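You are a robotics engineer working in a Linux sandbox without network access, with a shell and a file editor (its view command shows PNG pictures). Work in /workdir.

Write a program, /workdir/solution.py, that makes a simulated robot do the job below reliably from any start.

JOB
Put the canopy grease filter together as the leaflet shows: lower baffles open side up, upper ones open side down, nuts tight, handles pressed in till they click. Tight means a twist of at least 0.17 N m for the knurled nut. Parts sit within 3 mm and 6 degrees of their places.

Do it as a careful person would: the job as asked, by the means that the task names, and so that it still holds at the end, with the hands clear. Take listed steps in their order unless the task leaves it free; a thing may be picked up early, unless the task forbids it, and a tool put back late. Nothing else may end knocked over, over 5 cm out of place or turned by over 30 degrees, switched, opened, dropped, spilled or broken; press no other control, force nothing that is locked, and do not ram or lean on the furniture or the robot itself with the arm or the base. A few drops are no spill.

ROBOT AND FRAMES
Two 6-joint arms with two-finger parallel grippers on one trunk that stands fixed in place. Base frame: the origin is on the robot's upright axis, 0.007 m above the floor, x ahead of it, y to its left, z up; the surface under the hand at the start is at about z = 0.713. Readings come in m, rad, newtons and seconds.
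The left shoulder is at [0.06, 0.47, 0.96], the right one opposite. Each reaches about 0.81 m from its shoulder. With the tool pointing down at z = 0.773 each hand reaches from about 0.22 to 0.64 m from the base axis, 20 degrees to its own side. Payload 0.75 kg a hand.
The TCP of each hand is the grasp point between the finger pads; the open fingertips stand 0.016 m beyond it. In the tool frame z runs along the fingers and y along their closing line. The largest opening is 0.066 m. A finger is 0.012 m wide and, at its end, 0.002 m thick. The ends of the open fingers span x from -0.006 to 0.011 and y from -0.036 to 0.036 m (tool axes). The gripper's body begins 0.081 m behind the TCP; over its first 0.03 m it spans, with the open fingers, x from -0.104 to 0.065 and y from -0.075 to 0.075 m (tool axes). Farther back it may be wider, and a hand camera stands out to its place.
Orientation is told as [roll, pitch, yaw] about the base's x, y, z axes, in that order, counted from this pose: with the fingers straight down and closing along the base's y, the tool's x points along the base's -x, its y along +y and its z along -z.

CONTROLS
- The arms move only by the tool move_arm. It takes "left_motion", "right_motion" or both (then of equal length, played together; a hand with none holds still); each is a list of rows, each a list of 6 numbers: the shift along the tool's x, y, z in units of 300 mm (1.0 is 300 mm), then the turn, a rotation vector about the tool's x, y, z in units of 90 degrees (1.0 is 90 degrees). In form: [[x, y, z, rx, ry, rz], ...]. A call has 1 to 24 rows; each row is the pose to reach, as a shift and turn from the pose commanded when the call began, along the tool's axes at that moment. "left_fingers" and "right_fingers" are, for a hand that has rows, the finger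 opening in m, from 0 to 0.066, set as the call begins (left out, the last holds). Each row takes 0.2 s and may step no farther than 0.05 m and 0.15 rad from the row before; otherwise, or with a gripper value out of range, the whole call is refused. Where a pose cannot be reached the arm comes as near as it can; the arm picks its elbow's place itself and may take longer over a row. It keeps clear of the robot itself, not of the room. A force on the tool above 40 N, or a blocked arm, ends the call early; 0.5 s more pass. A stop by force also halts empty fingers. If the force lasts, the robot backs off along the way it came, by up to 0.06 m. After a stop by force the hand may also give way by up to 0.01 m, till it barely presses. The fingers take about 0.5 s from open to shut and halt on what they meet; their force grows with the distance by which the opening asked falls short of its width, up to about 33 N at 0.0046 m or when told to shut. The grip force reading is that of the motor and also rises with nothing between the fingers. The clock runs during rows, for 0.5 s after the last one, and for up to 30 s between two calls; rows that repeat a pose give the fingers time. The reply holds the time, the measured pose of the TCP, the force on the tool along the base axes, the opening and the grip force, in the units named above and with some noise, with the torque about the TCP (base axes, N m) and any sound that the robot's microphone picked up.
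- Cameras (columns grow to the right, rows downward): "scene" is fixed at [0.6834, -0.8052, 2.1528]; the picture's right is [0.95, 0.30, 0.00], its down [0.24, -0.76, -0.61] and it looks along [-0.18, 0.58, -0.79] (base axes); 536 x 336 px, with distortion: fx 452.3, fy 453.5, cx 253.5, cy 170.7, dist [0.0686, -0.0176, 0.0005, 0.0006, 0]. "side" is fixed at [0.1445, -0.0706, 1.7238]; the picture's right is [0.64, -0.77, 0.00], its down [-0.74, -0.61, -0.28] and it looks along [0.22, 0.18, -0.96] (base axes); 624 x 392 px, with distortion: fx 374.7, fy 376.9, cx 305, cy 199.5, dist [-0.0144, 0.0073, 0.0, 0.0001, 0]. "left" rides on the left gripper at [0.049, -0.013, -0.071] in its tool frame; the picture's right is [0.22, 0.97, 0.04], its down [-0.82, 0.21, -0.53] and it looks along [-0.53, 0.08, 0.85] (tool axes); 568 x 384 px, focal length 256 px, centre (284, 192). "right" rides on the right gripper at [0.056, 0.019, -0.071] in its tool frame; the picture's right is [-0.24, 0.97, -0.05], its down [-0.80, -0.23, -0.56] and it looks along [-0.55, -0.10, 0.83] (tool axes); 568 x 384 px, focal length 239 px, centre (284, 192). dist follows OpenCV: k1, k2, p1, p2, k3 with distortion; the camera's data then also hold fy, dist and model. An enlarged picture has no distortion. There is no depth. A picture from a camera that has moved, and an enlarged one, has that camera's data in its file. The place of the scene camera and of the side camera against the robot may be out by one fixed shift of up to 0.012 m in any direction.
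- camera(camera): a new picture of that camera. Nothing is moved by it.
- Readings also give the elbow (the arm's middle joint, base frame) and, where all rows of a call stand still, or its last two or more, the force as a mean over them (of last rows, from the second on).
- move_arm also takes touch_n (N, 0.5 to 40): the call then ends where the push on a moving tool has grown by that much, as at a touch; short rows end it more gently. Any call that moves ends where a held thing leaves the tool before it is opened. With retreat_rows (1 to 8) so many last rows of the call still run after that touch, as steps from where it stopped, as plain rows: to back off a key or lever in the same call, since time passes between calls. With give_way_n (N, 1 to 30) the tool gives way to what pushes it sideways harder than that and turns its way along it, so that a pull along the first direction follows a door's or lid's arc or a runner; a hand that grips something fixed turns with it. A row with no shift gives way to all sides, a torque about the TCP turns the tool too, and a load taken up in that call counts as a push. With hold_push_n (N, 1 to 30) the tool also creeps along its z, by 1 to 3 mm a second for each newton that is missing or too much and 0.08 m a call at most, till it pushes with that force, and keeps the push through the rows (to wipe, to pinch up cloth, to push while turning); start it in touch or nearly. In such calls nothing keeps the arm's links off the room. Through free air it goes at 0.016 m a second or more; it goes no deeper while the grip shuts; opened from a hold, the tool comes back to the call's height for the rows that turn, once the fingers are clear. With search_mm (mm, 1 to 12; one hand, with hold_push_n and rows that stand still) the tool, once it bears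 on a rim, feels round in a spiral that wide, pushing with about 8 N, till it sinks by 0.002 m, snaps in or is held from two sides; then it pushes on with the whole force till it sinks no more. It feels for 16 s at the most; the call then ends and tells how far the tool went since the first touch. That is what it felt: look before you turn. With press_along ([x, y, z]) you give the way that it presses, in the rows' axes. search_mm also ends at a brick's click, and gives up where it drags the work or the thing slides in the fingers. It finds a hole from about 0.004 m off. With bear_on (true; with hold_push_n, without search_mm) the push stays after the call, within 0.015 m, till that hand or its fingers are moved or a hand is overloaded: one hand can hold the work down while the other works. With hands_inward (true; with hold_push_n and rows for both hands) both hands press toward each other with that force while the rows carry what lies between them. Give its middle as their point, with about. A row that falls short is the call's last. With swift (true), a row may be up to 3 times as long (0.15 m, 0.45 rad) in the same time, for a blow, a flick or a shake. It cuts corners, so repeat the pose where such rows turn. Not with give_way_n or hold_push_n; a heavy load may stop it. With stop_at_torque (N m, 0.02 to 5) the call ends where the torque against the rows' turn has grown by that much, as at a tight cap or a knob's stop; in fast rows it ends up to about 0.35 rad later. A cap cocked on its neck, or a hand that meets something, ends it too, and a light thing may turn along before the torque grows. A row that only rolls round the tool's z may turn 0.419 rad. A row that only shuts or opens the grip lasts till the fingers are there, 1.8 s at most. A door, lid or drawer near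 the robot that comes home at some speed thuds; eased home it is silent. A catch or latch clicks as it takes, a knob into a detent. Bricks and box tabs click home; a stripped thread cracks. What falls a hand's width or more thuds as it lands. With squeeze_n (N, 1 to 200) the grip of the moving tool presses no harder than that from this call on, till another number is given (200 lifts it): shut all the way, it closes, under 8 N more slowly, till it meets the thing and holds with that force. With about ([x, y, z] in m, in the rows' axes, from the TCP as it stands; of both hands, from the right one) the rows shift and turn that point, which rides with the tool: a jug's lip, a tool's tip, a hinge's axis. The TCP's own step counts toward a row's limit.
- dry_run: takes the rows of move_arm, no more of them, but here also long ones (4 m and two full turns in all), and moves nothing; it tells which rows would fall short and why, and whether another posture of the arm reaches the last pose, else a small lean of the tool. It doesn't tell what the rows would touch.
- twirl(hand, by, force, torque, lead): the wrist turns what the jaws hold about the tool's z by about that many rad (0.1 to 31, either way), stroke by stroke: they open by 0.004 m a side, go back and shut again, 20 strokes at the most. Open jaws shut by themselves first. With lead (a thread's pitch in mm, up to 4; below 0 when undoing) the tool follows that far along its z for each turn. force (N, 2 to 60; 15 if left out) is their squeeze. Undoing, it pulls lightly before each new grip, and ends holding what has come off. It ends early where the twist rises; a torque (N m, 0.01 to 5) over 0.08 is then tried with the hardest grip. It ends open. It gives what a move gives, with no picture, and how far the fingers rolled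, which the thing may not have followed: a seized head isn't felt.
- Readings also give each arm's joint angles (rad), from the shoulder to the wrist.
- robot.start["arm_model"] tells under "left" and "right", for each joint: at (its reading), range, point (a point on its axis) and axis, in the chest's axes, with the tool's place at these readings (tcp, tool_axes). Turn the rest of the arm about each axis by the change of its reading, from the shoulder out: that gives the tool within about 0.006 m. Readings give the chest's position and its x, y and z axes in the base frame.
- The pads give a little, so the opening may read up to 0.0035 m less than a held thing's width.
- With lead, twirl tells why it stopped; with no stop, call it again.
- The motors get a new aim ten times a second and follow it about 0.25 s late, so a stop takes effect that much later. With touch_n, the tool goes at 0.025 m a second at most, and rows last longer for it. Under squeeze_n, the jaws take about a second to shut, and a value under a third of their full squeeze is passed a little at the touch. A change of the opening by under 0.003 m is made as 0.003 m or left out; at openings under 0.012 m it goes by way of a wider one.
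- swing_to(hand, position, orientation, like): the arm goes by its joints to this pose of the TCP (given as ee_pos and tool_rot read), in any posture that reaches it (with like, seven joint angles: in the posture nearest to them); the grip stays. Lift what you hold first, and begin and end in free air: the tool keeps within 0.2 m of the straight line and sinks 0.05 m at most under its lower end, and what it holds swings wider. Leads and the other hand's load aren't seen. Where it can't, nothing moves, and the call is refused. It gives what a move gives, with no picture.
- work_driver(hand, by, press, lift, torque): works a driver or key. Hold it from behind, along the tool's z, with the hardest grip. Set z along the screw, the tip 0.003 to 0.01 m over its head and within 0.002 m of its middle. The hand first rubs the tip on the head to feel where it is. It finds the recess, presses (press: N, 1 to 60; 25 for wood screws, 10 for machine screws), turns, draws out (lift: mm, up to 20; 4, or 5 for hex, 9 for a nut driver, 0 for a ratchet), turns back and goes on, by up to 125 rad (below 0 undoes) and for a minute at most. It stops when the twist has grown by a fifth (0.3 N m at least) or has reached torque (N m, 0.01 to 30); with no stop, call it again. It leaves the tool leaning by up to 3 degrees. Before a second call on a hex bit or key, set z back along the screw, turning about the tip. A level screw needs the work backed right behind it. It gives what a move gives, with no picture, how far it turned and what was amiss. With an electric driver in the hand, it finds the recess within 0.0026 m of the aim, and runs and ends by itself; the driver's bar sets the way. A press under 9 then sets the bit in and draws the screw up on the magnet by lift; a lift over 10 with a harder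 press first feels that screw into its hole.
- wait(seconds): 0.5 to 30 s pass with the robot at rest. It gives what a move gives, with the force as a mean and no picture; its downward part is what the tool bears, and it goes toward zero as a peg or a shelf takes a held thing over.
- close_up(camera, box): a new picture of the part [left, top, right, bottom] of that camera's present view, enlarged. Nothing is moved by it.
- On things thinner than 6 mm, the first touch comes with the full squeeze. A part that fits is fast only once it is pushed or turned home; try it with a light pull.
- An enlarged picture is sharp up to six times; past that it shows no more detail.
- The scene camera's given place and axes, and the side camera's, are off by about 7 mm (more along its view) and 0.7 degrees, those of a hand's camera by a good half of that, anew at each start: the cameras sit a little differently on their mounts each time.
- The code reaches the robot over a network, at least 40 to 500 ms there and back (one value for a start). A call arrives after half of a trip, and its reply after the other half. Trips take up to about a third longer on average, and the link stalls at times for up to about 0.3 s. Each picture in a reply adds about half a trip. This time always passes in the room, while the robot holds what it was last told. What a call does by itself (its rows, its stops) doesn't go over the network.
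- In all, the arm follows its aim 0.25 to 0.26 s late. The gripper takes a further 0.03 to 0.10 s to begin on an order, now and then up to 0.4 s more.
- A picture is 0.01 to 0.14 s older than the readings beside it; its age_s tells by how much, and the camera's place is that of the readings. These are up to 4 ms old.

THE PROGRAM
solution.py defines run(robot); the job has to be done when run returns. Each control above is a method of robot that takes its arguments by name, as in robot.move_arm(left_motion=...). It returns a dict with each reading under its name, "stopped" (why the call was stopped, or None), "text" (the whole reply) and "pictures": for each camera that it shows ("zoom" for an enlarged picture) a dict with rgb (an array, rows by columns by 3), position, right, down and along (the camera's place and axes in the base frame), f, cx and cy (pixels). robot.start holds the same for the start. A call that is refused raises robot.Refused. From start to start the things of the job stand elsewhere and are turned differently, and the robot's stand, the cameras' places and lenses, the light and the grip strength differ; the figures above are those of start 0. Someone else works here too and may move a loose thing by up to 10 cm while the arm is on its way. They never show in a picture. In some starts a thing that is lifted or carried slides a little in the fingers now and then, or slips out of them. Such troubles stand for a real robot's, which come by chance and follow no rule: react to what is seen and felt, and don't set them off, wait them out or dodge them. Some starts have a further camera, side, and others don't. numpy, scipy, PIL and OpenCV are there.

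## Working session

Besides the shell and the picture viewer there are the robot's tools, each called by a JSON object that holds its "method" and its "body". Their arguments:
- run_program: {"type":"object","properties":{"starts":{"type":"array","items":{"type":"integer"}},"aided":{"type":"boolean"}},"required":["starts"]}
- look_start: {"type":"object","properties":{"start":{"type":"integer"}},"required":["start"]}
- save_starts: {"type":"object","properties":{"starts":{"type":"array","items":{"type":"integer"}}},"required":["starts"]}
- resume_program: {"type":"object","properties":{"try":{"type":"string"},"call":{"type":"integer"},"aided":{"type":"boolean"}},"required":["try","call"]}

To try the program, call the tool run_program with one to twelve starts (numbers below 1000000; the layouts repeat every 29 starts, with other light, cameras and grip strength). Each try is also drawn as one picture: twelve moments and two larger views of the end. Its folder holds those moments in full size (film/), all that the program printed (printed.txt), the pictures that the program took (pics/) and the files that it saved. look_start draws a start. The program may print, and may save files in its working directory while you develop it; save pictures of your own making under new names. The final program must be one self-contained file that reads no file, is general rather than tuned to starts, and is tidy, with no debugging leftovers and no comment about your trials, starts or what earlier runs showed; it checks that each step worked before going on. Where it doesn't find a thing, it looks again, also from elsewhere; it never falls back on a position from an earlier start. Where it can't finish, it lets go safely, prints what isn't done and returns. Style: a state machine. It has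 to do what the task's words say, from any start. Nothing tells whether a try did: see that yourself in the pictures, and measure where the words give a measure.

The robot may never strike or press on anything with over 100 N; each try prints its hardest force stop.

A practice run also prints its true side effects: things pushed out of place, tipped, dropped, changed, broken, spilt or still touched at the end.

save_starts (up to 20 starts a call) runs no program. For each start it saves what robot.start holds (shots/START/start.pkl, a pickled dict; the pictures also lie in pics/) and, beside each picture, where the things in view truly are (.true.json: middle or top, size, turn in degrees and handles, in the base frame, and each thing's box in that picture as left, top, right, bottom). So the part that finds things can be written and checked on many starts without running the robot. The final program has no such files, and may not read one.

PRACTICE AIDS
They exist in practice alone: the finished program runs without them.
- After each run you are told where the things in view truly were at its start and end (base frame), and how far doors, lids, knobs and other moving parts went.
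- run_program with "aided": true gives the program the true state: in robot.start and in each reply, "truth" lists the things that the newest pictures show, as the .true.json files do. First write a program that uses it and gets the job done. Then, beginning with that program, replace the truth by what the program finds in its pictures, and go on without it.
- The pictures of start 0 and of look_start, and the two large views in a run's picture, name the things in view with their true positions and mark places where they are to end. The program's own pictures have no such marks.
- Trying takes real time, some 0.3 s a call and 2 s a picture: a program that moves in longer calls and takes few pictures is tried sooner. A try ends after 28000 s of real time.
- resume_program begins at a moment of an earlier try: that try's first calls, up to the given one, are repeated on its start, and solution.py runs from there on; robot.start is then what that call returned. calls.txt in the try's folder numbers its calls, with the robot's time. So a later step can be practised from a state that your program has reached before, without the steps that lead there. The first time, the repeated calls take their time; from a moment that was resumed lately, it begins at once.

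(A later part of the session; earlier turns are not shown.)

```bash
cd /workdir && cat src/75_plan.py src/70_survey.py
```

```text
# ---------------------------------------------------------------------------
# Choosing grasps. A grasp is the pose of the tool in the axes of the part.
# ---------------------------------------------------------------------------

# For each kind, in mm: where along it the fingertips may go, and how far below its top.
GRIPS = {"baffle": ((0, -10, 10, -22, 22), (10, 5)), "comb": ((0,), (10, 6)), "strip": ((0, -10, 10, -20, 20), (7,)),
         "nut": ((0,), (10.5,)), "handle": ((0, -10, 10, -18, 18), (10,)), "block": ((0, -15, 15), (8,))}
PITCHES = (0, -10, 10, -20, 20, -28, 28, -35, 35, -41, 41, -45, 45, -48)
ROLLS = (0, -8, 8, -15, 15, -21, 21)


def face_up(part):
    """The axis of a part that is nearest to upright."""
    return np.round(levelled(part.pose[:3, :3])[2])


def width_in(part, grasp):
    """How far apart the fingers stay in this grasp."""
    if part.kind == "handle":
        return 11.4 * MM
    return (part.shape.high - part.shape.low)[np.abs(grasp[:3, 1]).argmax()]


def grasps_for(part):
    """Grasps from above across the part's width, and what each costs."""
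    offsets, depths = GRIPS[part.kind]
    up = face_up(part)
    disc, rim = part.kind == "nut" and up[2] != 0, part.kind == "nut" and up[2] == 0
    yaws = np.arange(0, 360, 15 if disc else 90 if rim else 180)
    offset, depth, *angles = np.array(list(itertools.product(offsets, depths, yaws, PITCHES, ROLLS))).T
    yaw, pitch, roll = np.array(angles) * DEG
    cost = (offset / 15) ** 2 + 0.1 * (max(depths) - depth) + 2 * pitch ** 2 + 40 * roll ** 2
    along = np.eye(3)[2 if up[0] else 0]
    axes = np.c_[along, cross(up, along), up]
    low, high = part.shape.bulk[0]
    length, width, height = np.abs((high - low) @ axes) / MM
    slant, skew = np.abs(np.sin([pitch, roll]))
    depth = np.minimum(depth + 6 * rim + width / 2 * skew, height - 1 - 5 * slant - (width / 2 + 2) * skew)
    tips = np.c_[offset, 0 * offset, height / 2 - depth] * MM
    grasps = pose((low + high) / 2, axes) @ pose(tips, rot_z(yaw) @ rot_x(roll) @ rot_y(pitch) @ DOWN)
    grasps = grasps @ pose(np.where((disc & (pitch == 0))[:, None], -TIP * UP, -TIP))
    holds = (depth + 4 * slant - width / 2 * skew > 1.9) & (np.abs(offset) <= np.maximum(length / 2 - 20 - 16 * slant, 0))
    if part.kind == "handle" and up[1] != 0:
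        more = post_grasps(up)
        return np.r_[grasps[holds], more], np.r_[cost[holds], np.ones(len(more))]
    return grasps[holds], cost[holds]


def post_grasps(up):
    """Grasps on the posts of a lying handle; with those that lean over its bar, the hand can stand it up."""
    grasps = []
    for side, lean in itertools.product(SIDES, np.array([-40, -28, -14, 0, 15, 30, 33, 36, 39]) * DEG):
        along = -np.cos(lean) * up - np.sin(lean) * UP
        ahead = np.sin(lean) * up - np.cos(lean) * UP
        tip = np.array([side * PIN_X, 0, min(12 - 16 * lean, 7.5 - 6 * lean)]) * MM + min(8 * abs(lean) - 3.5, 0.3) * MM * up
        grasps.append(pose(tip, np.c_[ahead, cross(along, ahead), along]) @ pose(-TIP))
    return np.array(grasps)


def bearings_for(part, count=1500):
    """Poses of the shut hand that bear on a part with the lowest end of the fingertips, and what each costs."""
    lean = RANDOM.uniform(0, 0.85, count)
    rotations = turn(rot_z(RANDOM.uniform(-np.pi, np.pi, count))[:, 0] * lean[:, None]) @ rot_z(RANDOM.uniform(-np.pi, np.pi, count)) @ DOWN
    lowest = TIP + np.outer(np.clip(-30 * rotations[:, 2, 0], -5, 5), [MM, 0, 0])
    offset = RANDOM.choice(GRIPS[part.kind][0], count)
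    trough = part.kind == "baffle" and part.upright
    spots = apply(part.pose, part.shape.bulk[0].mean(0) + np.outer(offset, [MM, 0, 0]))
    spots[:, 2] = part.pose[2, 3] + MM if trough else part.top_near(part.middle)
    places = pose(spots, rotations) @ pose(-lowest)
    _, aside, height = np.moveaxis(carried(inv(part.pose) @ places, HULL), -1, 0)
    fits = ~(trough & (np.abs(aside) > 13 * MM) & (height < 15 * MM)).any(1)
    return places[fits], (0.3 * (offset / 15) ** 2 + 2 * lean ** 2)[fits]


def tilts(part, grasps, up):
    """For each grasp, the direction of the part to have upright when it is let go, so that it ends a quarter turn
    nearer to lying with this direction up: toppled sideways or stood on end. Zero where the grasp allows neither."""
    now, size = face_up(part), part.shape.high - part.shape.low
    ahead = unit(cross(grasps[:, :3, 1], now))
    ahead *= np.where((ahead * grasps[:, :3, 2]).sum(1) > 0, -1, 1)[:, None]
    aside = cross(ahead, now)
    aside *= np.where(aside @ up < 0, -1, 1)[:, None]
    topples = (np.abs(aside) @ size < np.abs(now) @ size + 8 * MM) & ((aside - now) @ up > 0.9)
    stands = ~topples & ((ahead - now) @ up > 0.9) & (part.kind in ("nut", "baffle"))
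    tilt = unit(topples[:, None] * (now + aside) + stands[:, None] * (ahead + 0.2 * (part.kind == "nut") * now))
    hand = (carried(grasps, HULL[HULL_OPENING[:, 1] == 0]) * tilt[:, None]).sum(2).min(1)
    return tilt * (hand > (part.shape.start @ tilt.T).min(0) + 8 * MM)[:, None]


def centred(grasps):
    """Whether a nut lies square on the tool's axis in each of these grasps."""
    return (grasps[:, 2, 2] < -np.cos(5 * DEG)) & (norm(carried(grasps, [TIP * UP])[:, 0, :2]) < 2.5 * MM)


def turned_seats(kind, seats):
    """Each seat in all the turns in which the part fits it."""
    turns = pose(rotation=rot_z(np.arange(0, 360, 45 if kind == "nut" else 180) * DEG))
    return np.concatenate([seat @ turns for seat in seats])


def perches(step, seat):
    """The ways in which a part may lie over its seat: in it, with an end on the frame's wall, or held up by its guides."""
    length = 2 * SHAPES[step.kind].high[0]
    if step.kind == "baffle":
        rise = WALL * MM - apply(seat, SHAPES["baffle"].corners)[:, 2].min()
        ways = [(0, 0, 0)] + [(side * shift * MM, *(0, rise)[::side]) for side in SIDES for shift in range(2, 22, 3)]
    elif step.kind == "nut":
        ways = [(0, height, height) for height in np.linspace(0, step.entry, 4)]
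    else:
        heights = np.linspace(0, step.entry, int(step.entry / (6 * MM)) + 2)
        ways = [(0, *ends) for ends in itertools.product(heights, heights)]
    return [stepped(seat, np.r_[shift * seat[:3, 0] + (a + b) / 2 * UP, cross(seat[:3, 0], UP) * (b - a) / (length - abs(shift))])
            for shift, a, b in ways]


class Planner(Surveyor):
    def effort(self, arm, places, part, least=3 * MM, ignore=(), play=0.02, opening=None):
        """What it costs to have the hand on a part at each of these poses; infinite where it can't be.
        The least room that the hand is given shrinks as tries fail."""
        leeway = arm.leeway(places.reshape(-1, 4, 4)).reshape(places.shape[:-2])
        cost = np.where(leeway > play, np.maximum(0, 1 - leeway / 0.25) + np.maximum(0, 1 - leeway / 0.05), np.inf)
        if least is not None and np.isfinite(cost).any():
            if opening is None:
                opening = arm.opening if arm.load else max(width_in(part, grasp) for grasp in grasps_for(part)[0][::20])
            room = self.table.clearance(places[np.isfinite(cost)], opening, [*self.with_riders(part), *ignore])
            cost[np.isfinite(cost)] += np.where(room > least - 0.8 * MM * min(len(self.misses), 4), 3 * np.maximum(0, 1 - room / (11 * MM)), np.inf)
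        return cost

    def qualms(self, places):
        """What it costs to try again what has lately gone wrong."""
        marks = [TIP, (0, 0.03, -0.03), (0, -0.03, -0.03)]
        return sum(3 * np.exp(-(norm(carried(places, marks) - apply(miss, marks)).max(-1) / 0.02) ** 2) for miss in self.misses)

    def with_riders(self, part):
        """The part, and for the block the handles that stand in it."""
        return [part] + [handle for handle in self.table.of_kind("handle") if part.kind == "block"
                         and handle.upright and part.distance(handle.core).max() < 25 * MM]

    def piled_on(self, part):
        """The loose parts that lie on this one."""
        return [other for other in self.table.parts if other not in self.with_riders(part) and not self.table.lies_flat(other)
                and part.distance(other.core - 8 * MM * UP).min() < min(MM, part.distance(other.core + 8 * MM * UP).min() - 4 * MM)]

    def most_room(self, part, table, ignore=()):
        """The room that a hand has in the roomiest grasp within reach."""
        grasps = grasps_for(part)[0]
        places = (part.pose @ grasps)[np.any([arm.leeway(part.pose @ grasps) > 0.02 for arm in self.arms], 0)]
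        return table.clearance(places, width_in(part, grasps[0]), ignore).max(initial=-1)

    def cramped(self, part):
        """Whether the hands will have little room at this part once the frame is filled."""
        table = copy.copy(self.table)
        table.parts, table.fitted = [], {Body(step.kind, table.frame.pose @ seat): seat for step in STEPS for seat in step.seats}
        return self.most_room(part, table) < 11 * MM

    def obstacles(self, part):
        """The loose parts whose removal gives the hands more room at this one, the most helpful first."""
        def room_without(other):
            return self.most_room(part, self.table, self.with_riders(part) + self.with_riders(other))

        riders = [rider for other in self.table.parts for rider in self.with_riders(other)[1:]]
        gains = {other: room_without(other) - room_without(part) + 0.1 * (30 * MM - other.distance(part.skin).min()).clip(0)
                 for other in self.table.parts if other is not part and other not in riders}
        return sorted((other for other in gains if gains[other] > MM), key=gains.get, reverse=True)

    def best_drag(self, part):
        """The cost and the arm to drag a part to where a hand can take it: the tool's pose on it, and the shift."""
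        table, group = self.table, self.with_riders(part)
        grasps, cost = grasps_for(part)
        places, points = part.pose @ grasps, np.r_[part.skin, part.core]
        shifts = grid((-0.085, -0.085), (0.085, 0.085), 0, 0.01)
        for share in (1, 0.75, 0.5, 0.25):
            room = table.distance(points + share * shifts[:, None], group).min(1)
            shifts = shifts[room > min(table.distance(points, group).min() - MM, 2 * MM)]
        shifts = shifts[[table.inside(part.middle + shift) > min(table.inside(part.middle), 0.02) for shift in shifts]]
        shifts = shifts[norm(shifts) > 15 * MM]
        bearing, bearing_cost = bearings_for(part)
        plain = np.argsort(cost + RANDOM.random(len(cost)))[:150]
        after = np.min([self.effort(arm, pose(shifts)[:, None] @ places[plain], part) + cost[plain] for arm in self.arms], (0, 2))
        options = [(np.inf, None, None, None)]
        for arm in self.arms:
            start = self.effort(arm, bearing, part, opening=0) + bearing_cost + self.qualms(bearing)
            best = np.argsort(start)[:20]
            total = self.effort(arm, pose(shifts)[:, None] @ bearing[best], part, opening=0) + start[best]
            total += (after + 25 * norm(shifts))[:, None]
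            if len(shifts):
                shift, k = np.unravel_index(total.argmin(), total.shape)
                options.append((total.min(), arm, bearing[best[k]], shifts[shift]))
        return min(options, key=lambda option: option[0])

    def can_turn(self, arm, seats):
        """Whether the hand can turn right round on nuts at each of these poses."""
        tools = pose(seats[:, None, :3, 3] + 19 * MM * UP, rot_z(np.arange(12) * np.pi / 6) @ DOWN)
        able = arm.leeway(tools.reshape(-1, 4, 4)).reshape(-1, 12).max(1) > 0.12
        able[able] = self.table.room(carried(tools[able], HULL + 0.035 * HULL_OPENING)).min((1, 2)) > 8 * MM
        return able

    def goal_efforts(self, arm, part, grasps, goals, **options):
        """For each goal and each grasp, what it costs to have the part there; only the handiest goals are tried."""
        places = goals[:, None] @ grasps
        handiest = np.argsort(self.effort(arm, places, part, None), 0, "stable")[:max(2, 400 // len(grasps))]
        handiest = handiest, np.arange(len(grasps))
        cost = np.full(places.shape[:2], np.inf)
        cost[handiest] = self.effort(arm, places[handiest], part, **options)
        return cost

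    def seat_efforts(self, arm, part, grasps, seats):
        """The same for seats in the frame."""
        seats = self.table.frame.pose @ seats
        if part.kind == "nut":
            return np.where(self.can_turn(arm, seats)[:, None] & centred(grasps), 0, np.inf)
        return self.goal_efforts(arm, part, grasps, seats, least=MM, play=0.02 if part.kind == "baffle" else 0.05,
                                 ignore=[body for body in self.table.fitted if body.kind == "strip"])

    def aside_efforts(self, arm, part, grasps):
        """For each grasp, what it costs to put the part aside."""
        spots, _ = self.table.free_spots(part, face_up(part))
        return np.min([self.goal_efforts(arm, part, grasps, some).min(0, initial=np.inf) for some in np.array_split(spots[:60], 4)], 0)

    def best_grasp(self, part, onward=None):
        """The cost, arm and grasp to take a part with; onward tells what it costs to go on with each grasp."""
        grasps, cost = grasps_for(part)
        options = []
        for arm in self.arms:
            total = cost + self.effort(arm, part.pose @ grasps, part) + self.qualms(part.pose @ grasps)
            usable = np.isfinite(total)
            if onward and usable.any():
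                total[usable] += np.minimum(onward(arm, part, grasps[usable]) + cost[usable], 7)
            options.append((total.min(), arm, grasps[total.argmin()]))
        return min(options, key=lambda option: option[0])

    def best_spot(self, arm, onward=None, up=None):
        """Where to put the load down: close by, and so that a hand can take it there and go on with it."""
        part = arm.load
        if up is None:
            by_a_post = part.kind == "handle" and abs(arm.grasp[0, 1]) > 0.7
            up = np.array([0, -np.sign(arm.grasp[1, 2]), 0]) if by_a_post else face_up(part)
        may_topple = np.abs(up).max() < 0.99 or part.kind == "handle" and up[2] != 0
        spots, room = self.table.free_spots(part, up)
        cost = self.effort(arm, spots @ arm.grasp, part, None) if len(spots) else np.zeros(0)
        if not np.isfinite(cost).any():
            raise Trouble(f"there is no room to put the {part.kind} down")
        spots, room = spots[np.isfinite(cost)][:600], room[np.isfinite(cost)][:600]
        cost = self.effort(arm, spots @ arm.grasp, part) + 3 * norm(spots[:, :3, 3] - part.pose[:3, 3])
        cost += np.maximum(0, (50 if may_topple else 18) * MM - room) / (9 * MM) + 0.1 * np.abs(arm.inverse(spots @ arm.grasp) - arm.joints).max(1)
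        if onward:
            grasps, grasp_cost = grasps_for(part)
            options = []
            for taker in self.arms:
                total = 2 * grasp_cost + onward(taker, part, grasps)
                best = np.argsort(total + 0.05 * RANDOM.random(len(total)))[:12]
                places = spots[:, None] @ grasps[best]
                pick = (self.effort(taker, places, part, None) + total[best]).argmin(1)
                options.append(self.effort(taker, places[np.arange(len(spots)), pick], part) + total[best][pick])
            cost += np.minimum(np.min(options, 0), 10 + 30 * norm(spots[:, :3, 3] - self.table.frame.middle))
        if not np.isfinite(cost.min()):
            raise Trouble(f"there is no room to put the {part.kind} down")
        print('spot', len(spots), round(cost.min(), 2), spots[cost.argmin(), :2, 3])  #dev
        return spots[cost.argmin()]

    def best_pull(self, seats):
        """The arm, grasp on an upper baffle and shift that bring these studs in reach, and what is in the way."""
        table = self.table
        baffle = min((b for b in table.fitted if not b.upright), key=lambda b: norm(b.middle - table.frame.middle))
        grasps, cost = grasps_for(baffle)
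        grasps, cost = grasps[cost < 0.6], cost[cost < 0.6]
        shifts = grid((-0.2, -0.25), (0.1, 0.25), 0, 0.01)
        for seat in table.frame.pose @ seats:
            shifts = shifts[np.any([self.can_turn(arm, pose(seat[:3, 3] + shifts + 0.015 * unit(seat[:3, 3] - arm.shoulder)))
                                    for arm in self.arms], 0)]
        shifts = shifts[table.room(table.frame.corners + shifts[:, None]).min(1) > 0.02]
        if not len(shifts):
            raise Trouble("the studs can't be brought in reach")
        swept = np.linspace(0.1, 1, 10)[:, None, None] * shifts[:, None, None]
        struck = np.array([table.beside_frame(part.skin - swept).min((1, 2)) < np.minimum(8 * MM, table.beside_frame(part.skin).min())
                           for part in table.parts])
        total = np.array([self.effort(arm, pose(shifts)[:, None] @ baffle.pose @ grasps, baffle, None)
                          + self.effort(arm, baffle.pose @ grasps, baffle) + cost for arm in self.arms])
        total += (20 * norm(shifts) + 2 * struck.sum(0))[:, None]
        if not np.isfinite(total.min()):
            raise Trouble("no hand can pull the frame")
        arm, shift, grasp = np.unravel_index(total.argmin(), total.shape)
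        return self.arms[arm], baffle, grasps[grasp], shifts[shift], list(itertools.compress(table.parts, struck[:, shift]))


# ---------------------------------------------------------------------------
# Looking round with the hand cameras.
# ---------------------------------------------------------------------------

def grid(low, high, level, spacing):
    x, y = np.meshgrid(*[np.arange(a + spacing / 2, b, spacing) for a, b in zip(low, high)])
    return np.c_[x.ravel(), y.ravel(), np.full(x.size, level)]


class Surveyor:
    def __init__(self, robot):
        self.robot = robot
        self.left, self.right = self.arms = Arm(robot, "left"), Arm(robot, "right")
        self.table = Table(Body("frame", pose([0.4, 0.1, ROUGH_LEVEL])))
        self.views, self.misses = [], []
        DEV['bodies'] = lambda: self.table.bodies  #dev

    def other(self, arm):
        return self.right if arm is self.left else self.left

    def park(self, arm):
        place = pose(arm.shoulder + [0.26, 0, 0.04], DOWN)
        if norm(step_between(arm.pose, place)[:3]) > 0.03:
            arm.move(*self.route(arm, place))

    def watch(self, arm, points):
        """A picture of these points from afar, taken by a hand that stays where it is parked."""
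        middle = points.mean(0)
        facing = rot_z(np.angle((middle - arm.pose[:3, 3]) @ [1, 1j, 0]))
        lean, roll = np.array(list(itertools.product(np.arange(0, 1, 0.1), np.arange(-0.6, 0.7, 0.2)))).T
        places = np.r_[[arm.pose], pose(arm.pose[:3, 3], facing @ rot_y(-lean) @ rot_z(roll) @ DOWN)]
        pixels = arm.lens.project(apply(arm.told_mount, carried(np.linalg.inv(places @ arm.mount), points)))
        worth = 10 * arm.lens.shows(pixels, 20).mean(1) - np.abs(arm.inverse(places) - arm.joints).max(1)
        best = np.where(arm.leeway(places) > 0.05, worth, -np.inf).argmax()
        if best or arm.opening < WIDE_OPEN - 2 * MM:
            arm.move(places[best], rest=2, fingers=WIDE_OPEN)
        return arm.look(middle, np.clip((arm.lens.size / np.ptp(pixels[best], axis=0)).min(), 1, 6))

    def route(self, arm, place):
        """Poses that lead up, over everything and down to this one, with the load kept low."""
        table, load = self.table, [arm.load, *arm.load.riders] if arm.load else []
        skin = np.concatenate([[TIP], *(apply(inv(arm.pose), part.skin) for part in load)])
        highest = max(body.corners[:, 2].max() for body in table.bodies if body not in load)
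        options = []
        for attempt in range(-3 if load else 0, 40):
            height = highest + 15 * MM + 11 * MM * min(attempt, 0)
            start, end = (raised(p, max(0, height - apply(p, skin)[:, 2].min())) for p in (arm.pose, place))
            middle = arm.forward(np.array(arm.path([start, end])[len(arm.path([start])):]))
            detour = RANDOM.normal(size=3) * (0.02 + 0.002 * attempt)
            via = [shifted(middle[len(middle) * k // 3], [*detour[:2], abs(detour[2]) / 2]) for k in (1, 2) if attempt > 0]
            if load and arm.load.kind == "nut" and table.fitted and attempt <= 0:
                corners = table.way_round(start[:3, 3], end[:3, 3])
                via = [pose([*corner[:2], start[2, 3]], middle[len(middle) * (k + 1) // (len(corners) + 1), :3, :3])
                       for k, corner in enumerate(corners)]
            places = arm.forward(np.array(arm.path([start, *via, end], 0.015)[len(arm.path([start], 0.015)) - 1:]))
            points = carried(places, skin)
            room = np.minimum(table.distance(points, load), points[..., 2] - table.level).min(1)
            room = np.minimum(room, table.clearance(places, arm.opening, load))
            options.append((room.min(), [start, *via, end, place]))
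            if room.min() > (13 * MM if attempt < 0 else min(10 * MM, room[0] - MM, room[-1] - MM)):
                return options[-1][1]
        print('route', round(max(o[0] for o in options) / MM), room[[0, -1]] / MM)  #dev
        return max(options, key=lambda option: option[0])[1]

    def look_at(self, points, weights=1.0, arms=None, roll=None, lean=None, heights=(0.11, 0.22), earlier=()):
        """Takes a picture from the safe pose that shows the points best, and otherwise than the earlier views."""
        options, count = [], 900
        for arm in arms or self.arms:
            places = np.tile(np.eye(4), (count, 1, 1))
            spots = RANDOM.choice(points, count, p=None if np.isscalar(weights) else weights / weights.sum())
            places[:, :3, 3] = spots + RANDOM.uniform(-0.17, 0.17, (count, 3))
            places[:, 2, 3] = self.table.level + RANDOM.uniform(*heights, count)
            rolls = RANDOM.uniform(-2.8, 2.8, count) if roll is None else RANDOM.normal(roll, 0.15, count)
            scatter = RANDOM.normal(size=(count, 3)) * [0.22, 0.22, 0]
            outward = np.angle((places[:, :3, 3] - arm.shoulder) @ [1, 1j, 0])
            places[:, :3, :3] = (Rotation.from_rotvec(np.outer(outward, UP))
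                                 * Rotation.from_rotvec(scatter + (0 if lean is None else lean))
                                 * Rotation.from_rotvec(np.outer(rolls, UP))).as_matrix() @ DOWN
            safe = arm.leeway(places) > 0.1
            safe[safe] = self.table.room(carried(places[safe], HULL + WIDE_OPEN * HULL_OPENING)).min(1) > 0.03
            safe[safe] = self.table.clearance(places[safe], WIDE_OPEN) > 0.015
            if not safe.any():
                continue
            places, cameras = places[safe], places[safe] @ arm.mount
            seen = arm.lens.shows(arm.lens.project(apply(arm.told_mount, carried(np.linalg.inv(cameras), points))), 10)
            worth = (seen * weights * sharpness(cameras[:, None], arm.lens.focal, points)).sum(1)
            worth *= 1 - 0.05 * np.abs(arm.inverse(places) - arm.joints).max(1) - 0.6 * (lean is not None) * norm(scatter[safe])
            for view in earlier:
                worth *= 1 - 0.4 * np.exp(-(norm(cameras[:, :3, 3] - view.pose[:3, 3]) / 0.1) ** 2)
            options.append((worth.max(), arm, places[worth.argmax()]))
        if not options:
            raise Trouble("no hand can see that place")
        _, arm, place = max(options, key=lambda option: option[0])
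        self.travel(arm, place, fingers=WIDE_OPEN)
        return arm.look()

    def travel(self, arm, place, **options):
        self.park(self.other(arm))
        arm.move(*self.route(arm, place), rest=1, **options)
        arm.settle(place, (15, 15), tries=2)

    def find_frame(self):
        """Finds the frame roughly, in the scene camera's picture or else in a hand camera's."""
        for arm in self.arms[::-1]:
            self.park(arm)
        frame, scene = self.table.frame, View(self.robot.start["pictures"]["scene"])
        for attempt in range(10):
            spot = frame.pose[:3, 3] + RANDOM.normal(size=3) * [0.03, 0.1, 0] * (attempt > 0)
            if attempt % 3:
                view = self.look_at(grid(spot[:2] - 0.15, spot[:2] + 0.15, ROUGH_LEVEL, 0.06), heights=(0.18, 0.26))
            else:
                zoom = norm(spot - scene.pose[:3, 3]) / scene.focal / (1.7 * MM)
                view = close_up(self.robot, "scene", scene.size, scene.project(spot), max(zoom, 1))
            for _, place in Evidence([view], WORK_LOW, WORK_HIGH, ROUGH_LEVEL).matches(Body("frame", pose(ROUGH_LEVEL * UP)), 4):
                body = Body("frame", place)
                share, count = locate([view], [body], Unknown(body, spread(12, [2, 2, 3])))
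                print("frame", attempt, round(share, 2), count)  #dev
                if share > 0.52 and count > 200:
                    frame.pose = pose(view.on_level(view.project(body.pose[:3, 3]), ROUGH_LEVEL),
                                      rot_z(wrap(heading(body.pose), np.pi)))
                    return
        raise Trouble("the frame is not in sight")

    def calibrate(self):
        """Finds each camera's mount and each arm's joint offsets from views of the frame."""
        frame, views = self.table.frame, []
        calibration = Calibration(self.arms, frame)
        rim = np.array([(x, y, 20) for x in (-90, 90) for y in (-130, -45, 45, 130)]) * MM
        postures = [(0, 0, 0), (-1, 0.3, -0.1), (-1.8, -0.2, -0.3), (-0.4, -0.3, -0.4), (0.8, 0.3, -0.3), (1.8, -0.2, 0)]
        for arm in self.arms:
            mounted, good = False, 0
            for roll, *lean in postures * 3:
                view = self.look_at(apply(frame.pose, rim), arms=[arm], roll=roll, lean=np.r_[lean, 0], heights=(0.11, 0.17))
                if not mounted:
                    mounted = arm.find_mount()
                    view.free = arm.unmasked(view, arm.opening)
                if mounted and calibration.take_in(view):
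                    views.append(view)
                    good += 1
                    if good == len(postures):
                        break
            if good < 4:
                raise Trouble(f"the {arm.name} hand's camera could not be calibrated")
        calibration = Calibration(self.arms, frame)
        for view in views:
            calibration.take_in(view)
        for view in views:
            view.pose = view.arm.forward(view.readings + view.arm.offsets) @ view.arm.mount
        self.table.level, self.views = frame.pose[2, 3], views
        print('offsets', self.left.offsets / DEG, self.right.offsets / DEG, frame.pose[:3, 3] / MM)  #dev

    def sweep(self, views, points, arms, most, times=1):
        """Adds views till the points have been seen well, or no more of them can be."""
        for _ in range(most):
            cover = coverage(views, points)
            if (cover < times).mean() < 0.03:
                break
            views.append(self.look_at(points, np.exp(-1.5 * cover), arms, earlier=views))

    def check_faces(self, views):
        """Makes sure which way up the loose baffles lie, from more views if that doesn't tally with the leaflet."""
        table = self.table
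        for enough in (1, 2, 3, 0):
            unsure = [baffle for baffle in table.of_kind("baffle") if table.check_face(views, baffle) < enough]
            if sum(body.kind == "baffle" and body.upright for body in table.bodies) == len(STEPS[0].seats):
                return
            views += [self.look_at(baffle.core, earlier=views) for baffle in unsure]

    def survey(self):
        """Looks over the table till the whole kit is found."""
        table = self.table
        points = grid(WORK_LOW + 0.04, WORK_HIGH - [0.08, 0.04], table.level, 0.035)
        self.sweep(self.views, points[points[:, 1] < 0], [self.right], 7)
        self.sweep(self.views, points[points[:, 1] > 0], [self.left], 7)
        for attempt in range(6):
            table.find(self.views, WORK_LOW, WORK_HIGH, anyhow=attempt > 2)
            if not any(map(table.missing, KIT)):
                break
            self.sweep(self.views, points[table.room(points) > 0], self.arms, 4, 2 + attempt)
        table.find_bounds(self.views)
        self.check_faces(self.views)
```

```bash
cd /workdir && cat src/60_arm.py src/30_parts.py
```

```text
# ---------------------------------------------------------------------------
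# The arms. Poses are those of the true tool: the joint readings corrected by
# offsets that are found from pictures at the start.
# ---------------------------------------------------------------------------

UPPER_ARM, ELBOW_SET, FOREARM, HAND = np.hypot(0.3, 0.06), np.arctan2(0.06, 0.3), 0.3, 0.1997
FLANGE = np.array([[0, 0, 1.0], [0, 1, 0], [-1, 0, 0]])
DOWN = np.diag([-1.0, 1.0, -1.0])
TIP = np.array([3.5, 0, 16]) * MM
JOINT_LOW = np.array([-2.0, -1.2, 0.36, -2.0, 0.15, -2.98])
JOINT_HIGH = np.array([2.0, 1.23, 2.9, 2.0, 2.15, 2.98])
WIDE_OPEN = 66 * MM
BEARING = 9


class Trouble(Exception):
    """A step did not work; the state machine decides how to go on."""


class Rethink(Trouble):
    """A closer look has shown that the plan doesn't fit; nothing has been touched."""


def hand_points():
    """Points on the surface of the shut hand, and for each the way it goes as the fingers open."""
    points = []
    for z in (16, 13, 9, 4, -2, -9, -17, -26, -37, -50, -65):
        x0, x1, inner, outer = (np.interp(-z, -np.array(FINGER)[:, 0], column) for column in np.array(FINGER).T[1:])
        section = [(x, outer) for x in np.linspace(x0, x1, 3 if z > 5 else 5)] + [(x0, inner), (x1, inner)] * (z < 10)
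        points += [(x, side * y, z, side) for x, y in section for side in SIDES]
    points += [(x, y, -81, 0) for x in (-45, -20, 5, 30) for y in (-75, -50, 50, 75)]
    points += [(x, y, z, 0) for y in (-25, 0, 25) for x, z in ((-60, -81), (-82, -83), (-104, -85), (-125, -135))]
    points += [(x, y, z, 0) for y in (-35, 0, 35) for x, z in ((40, -72), (68, -60), (75, -90))]
    points += [(x, side * y, z, 0) for side in SIDES for x in (-45, 32) for y, z in ((75, -111), (60, -145), (50, -180), (50, -215))]
    points = np.array(points)
    return points[:, :3] * MM, np.outer(points[:, 3], [0, 0.5, 0])


HULL, HULL_OPENING = hand_points()


class Arm:
    def __init__(self, robot, name):
        self.robot, self.name = robot, name
        self.shoulder = SHOULDER * [1, 1 if name == "left" else -1, 1]
        self.offsets = np.zeros(6)
        self.load = self.grasp = None
        self.read(robot.start)
        self.rebase()
        self.lens = View(robot.start["pictures"][name])
        self.lens.pose = self.told_mount = self.mount = inv(self.pose) @ self.lens.pose
        self.masks = {}

    def forward(self, joints):
        waist, shoulder, elbow, a, b, c = np.transpose(joints)
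        rotation = rot_z(waist) @ rot_y(shoulder + elbow - np.pi / 2)
        wrist = (self.shoulder + UPPER_ARM * (rot_z(waist) @ rot_y(shoulder + ELBOW_SET))[..., 2]
                 + FOREARM * rotation[..., 0])
        rotation = rotation @ rot_x(a) @ rot_y(b) @ rot_x(c) @ FLANGE
        return pose(wrist + HAND * rotation[..., 2], rotation)

    def inverse(self, places):
        """Joint angles for one pose or many; beyond reach the arm is stretched toward it."""
        wrist = places[..., :3, 3] - HAND * places[..., :3, 2] - self.shoulder
        waist = np.arctan2(wrist[..., 1], wrist[..., 0])
        span = np.clip(norm(wrist), 0.05, UPPER_ARM + FOREARM - 1e-9)
        shoulder = (np.arctan2(norm(wrist[..., :2]), wrist[..., 2]) - ELBOW_SET
                    - np.arccos((UPPER_ARM ** 2 + span ** 2 - FOREARM ** 2) / (2 * UPPER_ARM * span)))
        elbow = ELBOW_SET + np.arccos((span ** 2 - UPPER_ARM ** 2 - FOREARM ** 2) / (2 * UPPER_ARM * FOREARM))
        m = (rot_z(waist) @ rot_y(shoulder + elbow - np.pi / 2)).swapaxes(-1, -2) @ places[..., :3, :3] @ FLANGE.T
        return np.stack([waist, shoulder, elbow, np.arctan2(m[..., 1, 0], -m[..., 2, 0]),
                         np.arccos(np.clip(m[..., 0, 0], -1, 1)), np.arctan2(m[..., 0, 1], m[..., 0, 2])], -1)

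    def leeway(self, places):
        """How far (rad) the joint nearest to its limit stays from it; below zero out of reach."""
        joints = self.inverse(places)
        return np.minimum(joints - JOINT_LOW, JOINT_HIGH - joints).min(-1)

    def jacobian(self, joints):
        here = self.forward(joints)
        return np.array([step_between(here, self.forward(joints + 1e-4 * axis)) for axis in np.eye(6)]).T / 1e-4

    def read(self, reply):
        rotation = Rotation.from_euler("xyz", reply[self.name + "_tool_rot"]).as_matrix() @ DOWN
        self.note(pose(reply[self.name + "_ee_pos"], rotation))
        self.opening = reply[self.name + "_grip_width"]
        self.push, self.twist = reply[self.name + "_ft_force"][2], reply[self.name + "_wrist_torque"][2]
        if self.load and any(word in str(reply.get("heard")) for word in ("snap", "click")):
            self.load.clicked = True
        self.reply = reply  #dev

    def note(self, told):
        self.readings = self.inverse(told)
        if self.load:
            self.load.move_to(self.pose @ inv(self.grasp))

    @property
    def joints(self):
        return self.readings + self.offsets

    @property
    def pose(self):
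        return self.forward(self.joints)

    @property
    def tip(self):
        return apply(self.pose, TIP)

    def line(self, start, end, pace):
        """Joint angles row by row: the tool goes straight, turns as its joints allow, and keeps a load level.
        Where the wrist would have to flip for that, the joints simply turn evenly."""
        first, last = self.forward(start), self.forward(end)
        points = apply(inv(self.grasp), self.load.shape.corners) if self.load else [TIP]
        count = int(max(norm(apply(last, points) - apply(first, points)).max() / pace, np.abs(end - start).max() / 0.25)) + 1
        for _ in range(3):
            share = np.linspace(0, 1, count + 1)[:, None]
            even = start + share * (end - start)
            rotations = self.forward(even)[:, :3, :3]
            if self.load:
                up = unit(first[2, :3] + share * (last[2, :3] - first[2, :3]))
                rotations = righting((rotations @ up[..., None])[..., 0]) @ rotations
            path = self.inverse(pose(first[:3, 3] + share * (last[:3, 3] - first[:3, 3]), rotations))
            path = np.clip(even + wrap(path - even), np.minimum(JOINT_LOW, start), np.maximum(JOINT_HIGH, start))
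            if np.abs(np.diff(path, axis=0)).max() > 1.5:
                return list(even[1:])
            steepest = norm(turn_vector(rotations[1:] @ rotations[:-1].swapaxes(1, 2))).max() / 0.13
            if steepest < 1:
                break
            count = int(count * min(steepest, 4)) + 1
        return list(path[1:])

    def path(self, targets, pace=0.04):
        path = [self.sought + self.offsets]
        for target in targets:
            path += self.line(path[-1], np.clip(self.inverse(target), JOINT_LOW, JOINT_HIGH), pace)
        return path

    def slack(self, joints):
        """How far each joint sags, and how far to either side of that friction holds it."""
        reach = norm((self.forward(joints)[:3, 3] - self.shoulder)[:2])
        return np.array([[0, 64 * reach - 16, 0, 0, 0, 0], [2.5, 3 + 33 * reach, 5, 2.5, 2.5, 3]]) / 1000

    def aim(self, joints):
        """The pose to command so that the joints come to rest at these angles."""
        sag, play = self.slack(joints)
        return self.forward(joints - self.offsets - sag + self.trend * play)

    def rebase(self):
        """Takes note that the commanded pose is the measured one, as it is after a stop."""
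        sag, play = self.slack(self.joints)
        self.sought, self.trend = self.readings, np.clip(sag / play, -1, 1)

    def send(self, steps, **options):
        """Makes one call; tells why it was stopped, if it was."""
        rows = (np.array(steps) / np.repeat([0.3, np.pi / 2], 3)).tolist()
        reply = self.robot.move_arm(**{self.name + "_motion": rows}, **options)
        self.read(reply)
        short = re.findall(r"short by ([\d.]+) m and ([\d.]+) rad", reply["text"])
        stopped = reply["stopped"] or any(float(way) > 0.015 or float(angle) > 0.1 for way, angle in short) and "fell short"
        if stopped:
            self.rebase()
            if "left the tool" in stopped and self.load:
                kind, self.load = self.load.kind, None
                raise Trouble(f"the {kind} has slipped out of the fingers")
        return stopped

    def move(self, *targets, pace=0.04, rest=0, fingers=None, **options):
        """Goes through the poses in straight lines, by so many metres a row."""
        path = self.path(targets, pace)
        path += path[-1:] * rest
        aims = [self.aim(path[0])]
        for before, joints in zip(path, path[1:]):
            self.trend = np.clip(self.trend + (joints - before) / 0.0015, -1, 1)
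            step = step_between(aims[-1], self.aim(joints))
            count = int(max(norm(step[:3]) / 0.049, norm(step[3:]) / 0.148)) + 1
            aims += [stepped(aims[-1], step * (k + 1) / count) for k in range(count)]
        if fingers is not None:
            options[self.name + "_fingers"] = float(np.clip(fingers, 0, WIDE_OPEN))
        for k in range(0, len(aims) - 1, 24):
            stopped = self.send([step_between(np.eye(4), inv(aims[k]) @ aim) for aim in aims[k + 1:k + 25]], **options)
            if stopped:
                raise Trouble(f"the {self.name} arm {stopped}")
        self.sought = path[-1] - self.offsets

    def roll(self, angle, pace=0.4, **options):
        """Turns the tool about its own axis, by so many rad a row; tells whether that was stopped."""
        calls = int(abs(angle) / pace / 24) + 1
        step = angle / calls * np.eye(6)[5]
        for _ in range(calls):
            self.sought = self.sought + step
            if self.send(np.linspace(0, step, int(abs(step[5]) / pace) + 2)[1:], **options):
                return True
        return False

    def rise(self, height, way=UP, **options):
        target = shifted(self.pose, height * way)
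        self.move(target, pace=0.01, rest=1, **options)
        self.settle(target, (8, 5), tries=3)

    def miss(self, target, points):
        """By how much the worst of some points of the tool is off: sideways, and in height."""
        error = apply(self.pose, points) - apply(target, points)
        return np.array([norm(error[:, :2]).max(), abs(error[:, 2].mean())])

    def catch_up(self, gain):
        """Lets the next move make up for this share of what the joints are off by."""
        self.sought = self.sought + gain * (self.readings - self.sought)

    def settle(self, target, within, points=(TIP,), tries=6):
        """Corrects till the points are within so many mm of their places, sideways and in height."""
        for attempt in range(tries):
            DEV['settle'] = (attempt, self.miss(target, points) / MM)  #dev
            if (self.miss(target, points) < np.multiply(within, MM) * (1 + 0.1 * attempt)).all() or self.push > BEARING:
                return
            self.catch_up(max(0.85 / (1 + 0.6 * attempt), 0.35))
            self.move(target, rest=1)

    def dipped(self, places, depth):
        """The poses so much lower by a turn of the shoulder alone, which bears down without skidding."""
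        joints = self.inverse(places)
        joints[..., 1] += depth / norm((places[..., :3, 3] - self.shoulder)[..., :2])
        return self.forward(joints)

    def touch_down(self, place, depth):
        """Comes down exactly onto this pose, and bears on it as if to go so much deeper."""
        shoulder = np.arange(6) == 1
        for gain, shoulder_gain in ((0.8, 0), (0.5, 0), (0.35, 1)):
            self.move(self.dipped(place, -5.5 * MM), pace=0.006, rest=1)
            DEV['settle'] = (self.readings - self.sought) * 1000  #dev
            self.catch_up(np.where(shoulder, shoulder_gain, gain))
        self.move(self.dipped(place, depth), pace=0.003, rest=1)

    def unmasked(self, view, opening):
        """The pixels of one of this hand's views that the fingers leave free."""
        key = (round(opening / MM), view.focal, *view.centre, self.mount.round(3).tobytes())
        if key not in self.masks:
            grid = np.stack(np.meshgrid(*[np.arange(1.5, n, 4) for n in view.size]), -1)
            rays = np.c_[((grid - view.centre) / view.focal).reshape(-1, 2), np.ones(grid.size // 2)]
            hidden = finger_shape(opening, FINGER).hides(apply(self.mount, 0.3 * rays), self.mount[:3, 3])
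            hidden = cv2.resize(np.float32(hidden.reshape(grid.shape[:2])), tuple(view.size))
            self.masks = dict([*self.masks.items()][-10:])
            self.masks[key] = cv2.erode(np.uint8(hidden < 0.2), np.ones((5, 5), np.uint8))
        return self.masks[key]

    def look(self, point=None, zoom=1.0):
        """A new picture from this hand's camera, enlarged round a point."""
        middle = self.lens.size / 2 if point is None else self.lens.project(
            apply(self.told_mount @ inv(self.pose @ self.mount), point))
        view = close_up(self.robot, self.name, self.lens.size, middle, zoom)
        self.note(view.pose @ inv(self.told_mount))
        view.pose, view.free = self.pose @ self.mount, self.unmasked(view, self.opening)
        view.arm, view.readings = self, self.readings
        return view

    def find_mount(self):
        """Finds where the camera sits from its picture of the open fingers; tells whether that worked."""
        views = [self.look(), self.look(self.tip, 2.0)]
        fingers = [Body("fingers", np.eye(4), finger_shape(self.opening, FINGER[:2]))]
        for view in views:
            view.pose, view.free = self.told_mount, np.ones_like(view.free)
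        share, _ = locate(views, fingers, Unknown(views, spread(6, 0.35)), tries=6000, keep=3)
        if share < 0.66:
            print(self.name, "mount", share)  #dev
            return False
        self.mount = views[0].pose
        self.lens.free = self.unmasked(self.lens, WIDE_OPEN)
        return True


def close_up(robot, camera, size, middle, zoom):
    half = size / zoom / 2
    middle = np.clip(middle, half, size - half)
    corners = [int(round(x)) for x in (*(middle - half), *(middle + half))]
    return View(robot.close_up(camera=camera, box=corners)["pictures"]["zoom"])


class Calibration:
    """Kalman filter over the frame's pose, both arms' joint offsets and their cameras' mounts."""

    def __init__(self, arms, frame):
        self.arms, self.frame = arms, frame
        joints = np.diag((np.array([0.7, 0.7, 0.7, 2.5, 1.5, 3.0]) * DEG) ** 2)
        self.covariance = block_diag(spread([15, 15, 10], [0.02, 0.02, 2]), *[joints, spread(0.3, 0.3)] * 2)

    def take_in(self, view):
        """Learns from one hand camera's view of the frame, if that shows it well."""
        arm = view.arm
        tool = arm.forward(view.readings + arm.offsets)
        view.pose = tool @ arm.mount
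        first = 6 + 12 * self.arms.index(arm)
        slopes = np.zeros((6, 30))
        slopes[:, :6] = -lever(tool[:3, 3] - self.frame.pose[:3, 3])
        slopes[:, first:first + 6] = arm.jacobian(view.readings + arm.offsets)
        slopes[:, first + 6:first + 12] = np.kron(np.eye(2), tool[:3, :3]) @ lever(-TIP)
        unknown = Unknown(view, slopes @ self.covariance @ slopes.T + spread(0.6, 0.2), tool[:3, 3])
        share, count = locate([view], [self.frame], unknown)
        if share < .65: print(arm.name, "cal", round(share, 2), count, unknown.total / SC)  #dev
        if share < 0.55 or count < 200:
            return False
        gain = self.covariance @ slopes.T @ np.linalg.inv(unknown.prior)
        self.covariance = self.covariance - gain @ (unknown.prior - unknown.covariance) @ gain.T
        steps = (gain @ unknown.total).reshape(5, 6)
        self.frame.pose = stepped(self.frame.pose, steps[0])
        for arm, offsets, mount in zip(self.arms, steps[1::2], steps[2::2]):
            arm.offsets = arm.offsets + offsets
            arm.mount = stepped(pose(TIP), mount) @ pose(-TIP) @ arm.mount
        return True


# ---------------------------------------------------------------------------
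# The kit, in mm. Each part has its origin under its middle and its length
# along x; the frame has its baffles along x.
# ---------------------------------------------------------------------------

SIDES = (-1, 1)
PITCH = 48
WALL = 27.7
STUD_X, STUD_Y, STUD_TOP = 85, 125, 50.5
PIN_X = 35
COLLAR = 7.7


def frame_shape():
    main, details, rows = [], [], []
    for a in SIDES:
        main += [box((a * 100, a * 97), (-142, 142), (0, WALL)), box((-100, 100), (a * 142, a * 139), (0, WALL)),
                 box((a * 73, a * 100), (-142, 142), (0, 2)), box((-100, 100), (a * 118, a * 142), (0, 2))]
        main += [cylinder(a * STUD_X, b * STUD_Y, 3, (16, STUD_TOP - 1)) for b in SIDES]
        details += [cylinder(a * STUD_X, b * STUD_Y, 6.1, (2, 16)) for b in SIDES]
        details += [Prism(tooth((k - 2.5) * PITCH, 16.4, 2, 15.2, 2), *sorted((a * 76, a * 94)), axis=0)
                    for k in range(6)]
        rows.append(box((a * 76, a * 94), (-130, 130), (0, 15.2)))
    return Shape(main + details, bulk=main + rows)


def baffle_shape():
    wall = np.array([(13.9, 0.3), (14.75, 0.3), (15, 14), (13.9, 14)])
    return Shape([box((-96.2, 96.2), (-13.9, 13.9), (0.3, 1.1))] + [Prism(wall[::a] * [a, 1], -96.2, 96.2, axis=0) for a in SIDES])


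def comb_shape():
    teeth = [Prism(tooth((k - 2) * PITCH, 16.4, 4, 17.6, 2)[::-1, ::-1], -9, 9, axis=1) for k in range(5)]
    sleeves = [cylinder(a * STUD_Y, 0, 7.8, (4, 18), 16) for a in SIDES]
    return Shape([box((-137, 137), (-9, 9), (0, 4)), *teeth, *sleeves],
                 [hole(a * STUD_Y, 0, 4.1, 18) for a in SIDES])


def strip_shape():
    return Shape([box((-137, 137), (-9, 9), (0, 8))],
                 [hole(a * x, 0, radius, 8) for a in SIDES for x, radius in ((STUD_Y, 3.75), (PIN_X, 3.5))])


def nut_shape():
    head = Prism(circle(0, 0, 11.5, 24), 3.7, 13.5, smooth=True, taper=circle(0, 0, 10.85, 24))
    shoulder = Prism(circle(0, 0, COLLAR, 24), 3, 3.7, smooth=True, taper=circle(0, 0, 11.5, 24))
    return Shape([head, shoulder, cylinder(0, 0, COLLAR, (0, 3), 24)],
                 [hole(0, 0, 3.15, 13.5), hole(0, 0, 3, 0, -1)], 0.8 * MM)


def handle_shape():
    section, end = chamfered((-5.6, 5.6), (16.4, 28), 2.2), chamfered((-3.7, 3.7), (18.3, 26.1), 1.1)
    bar = [Prism(section, -39.4, 39.4, 0), Prism(section, 39.4, 41.3, 0, taper=end), Prism(end, -41.3, -39.4, 0, taper=section)]
    posts = [Prism(chamfered((a * PIN_X - 5.8, a * PIN_X + 5.8), (-5.6, 5.6), 0.9), 0.9, 19) for a in SIDES]
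    pins = [cylinder(a * PIN_X, 0, 2.8, (-5.8, 0.9)) for a in SIDES]
    points = [Prism(circle(a * PIN_X, 0, 2, 12), -6.6, -5.8, taper=circle(a * PIN_X, 0, 2.8, 12)) for a in SIDES]
    return Shape(bar + posts + pins + points, spacing=MM, rounded=True, bulk=bar + posts + pins)


def block_shape():
    return Shape([box((-50, 50), (-30, 30), (0, 10))], [hole(a * PIN_X, b * 18, 4, 10) for a in SIDES for b in SIDES])


def finger_shape(opening, sections):
    """Both fingers in the tool's axes; a section gives z, the ends in x, and the faces in y."""
    def outline(section, side):
        _, x0, x1, *faces = section
        y0, y1 = sorted(side * (y + opening / 2 / MM) for y in faces)
        return [(x0, y0), (x1, y0), (x1, y1), (x0, y1)]

    return Shape([Prism(outline(back, side), back[0], front[0], taper=outline(front, side))
                  for side in SIDES for front, back in zip(sections, sections[1:])], spacing=0.7 * MM, rounded=True)


FINGER = [(16, -1.5, 8.45, -0.08, 1.6), (-30, -17.75, 17.3, 4.4, 22.4), (-43, -22.5, 22, 5.5, 28),
          (-52, -26, 29, 6, 30), (-81, -36, 29, 7, 36)]

SHAPES = {"frame": frame_shape(), "baffle": baffle_shape(), "comb": comb_shape(), "strip": strip_shape(),
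          "nut": nut_shape(), "handle": handle_shape(), "block": block_shape()}

UPSIDE_DOWN = pose([0, 0, 14 * MM], rot_x(np.pi))


def seat_at(x, y, z, degrees=0):
    return pose(np.array([x, y, z]) * MM, rot_z(degrees * DEG))


# The leaflet's steps. Over its seat, a part meets its guides at the entry height, is held down to the
# release height, and counts as being in when it is seen below the last height.
Step = collections.namedtuple("Step", "name kind seats entry release allowance")
STEPS = [Step(name, kind, seats, *np.multiply(heights, MM)) for name, kind, seats, heights in (
    ("lower baffles", "baffle", [seat_at(0, k * PITCH, 3) for k in range(-2, 3)], (25, 1, 7)),
    ("combs", "comb", [seat_at(a * STUD_X, 0, 17, 90) for a in SIDES], (34, 5, 5)),
    ("upper baffles", "baffle", [seat_at(0, (k + 0.5) * PITCH, 21) @ UPSIDE_DOWN for k in range(-2, 2)], (14, 0, 4.5)),
    ("clamp strips", "strip", [seat_at(a * STUD_X, 0, 35, 90) for a in SIDES], (16, 1, 3.5)),
    ("nuts", "nut", [seat_at(a * STUD_X, b * STUD_Y, 44) for a in SIDES for b in SIDES], (7.5, 7, 10.5)),
    ("handles", "handle", [seat_at(a * STUD_X, 0, 43, 90) for a in SIDES], (6.5, 2.5, 5)))]
```

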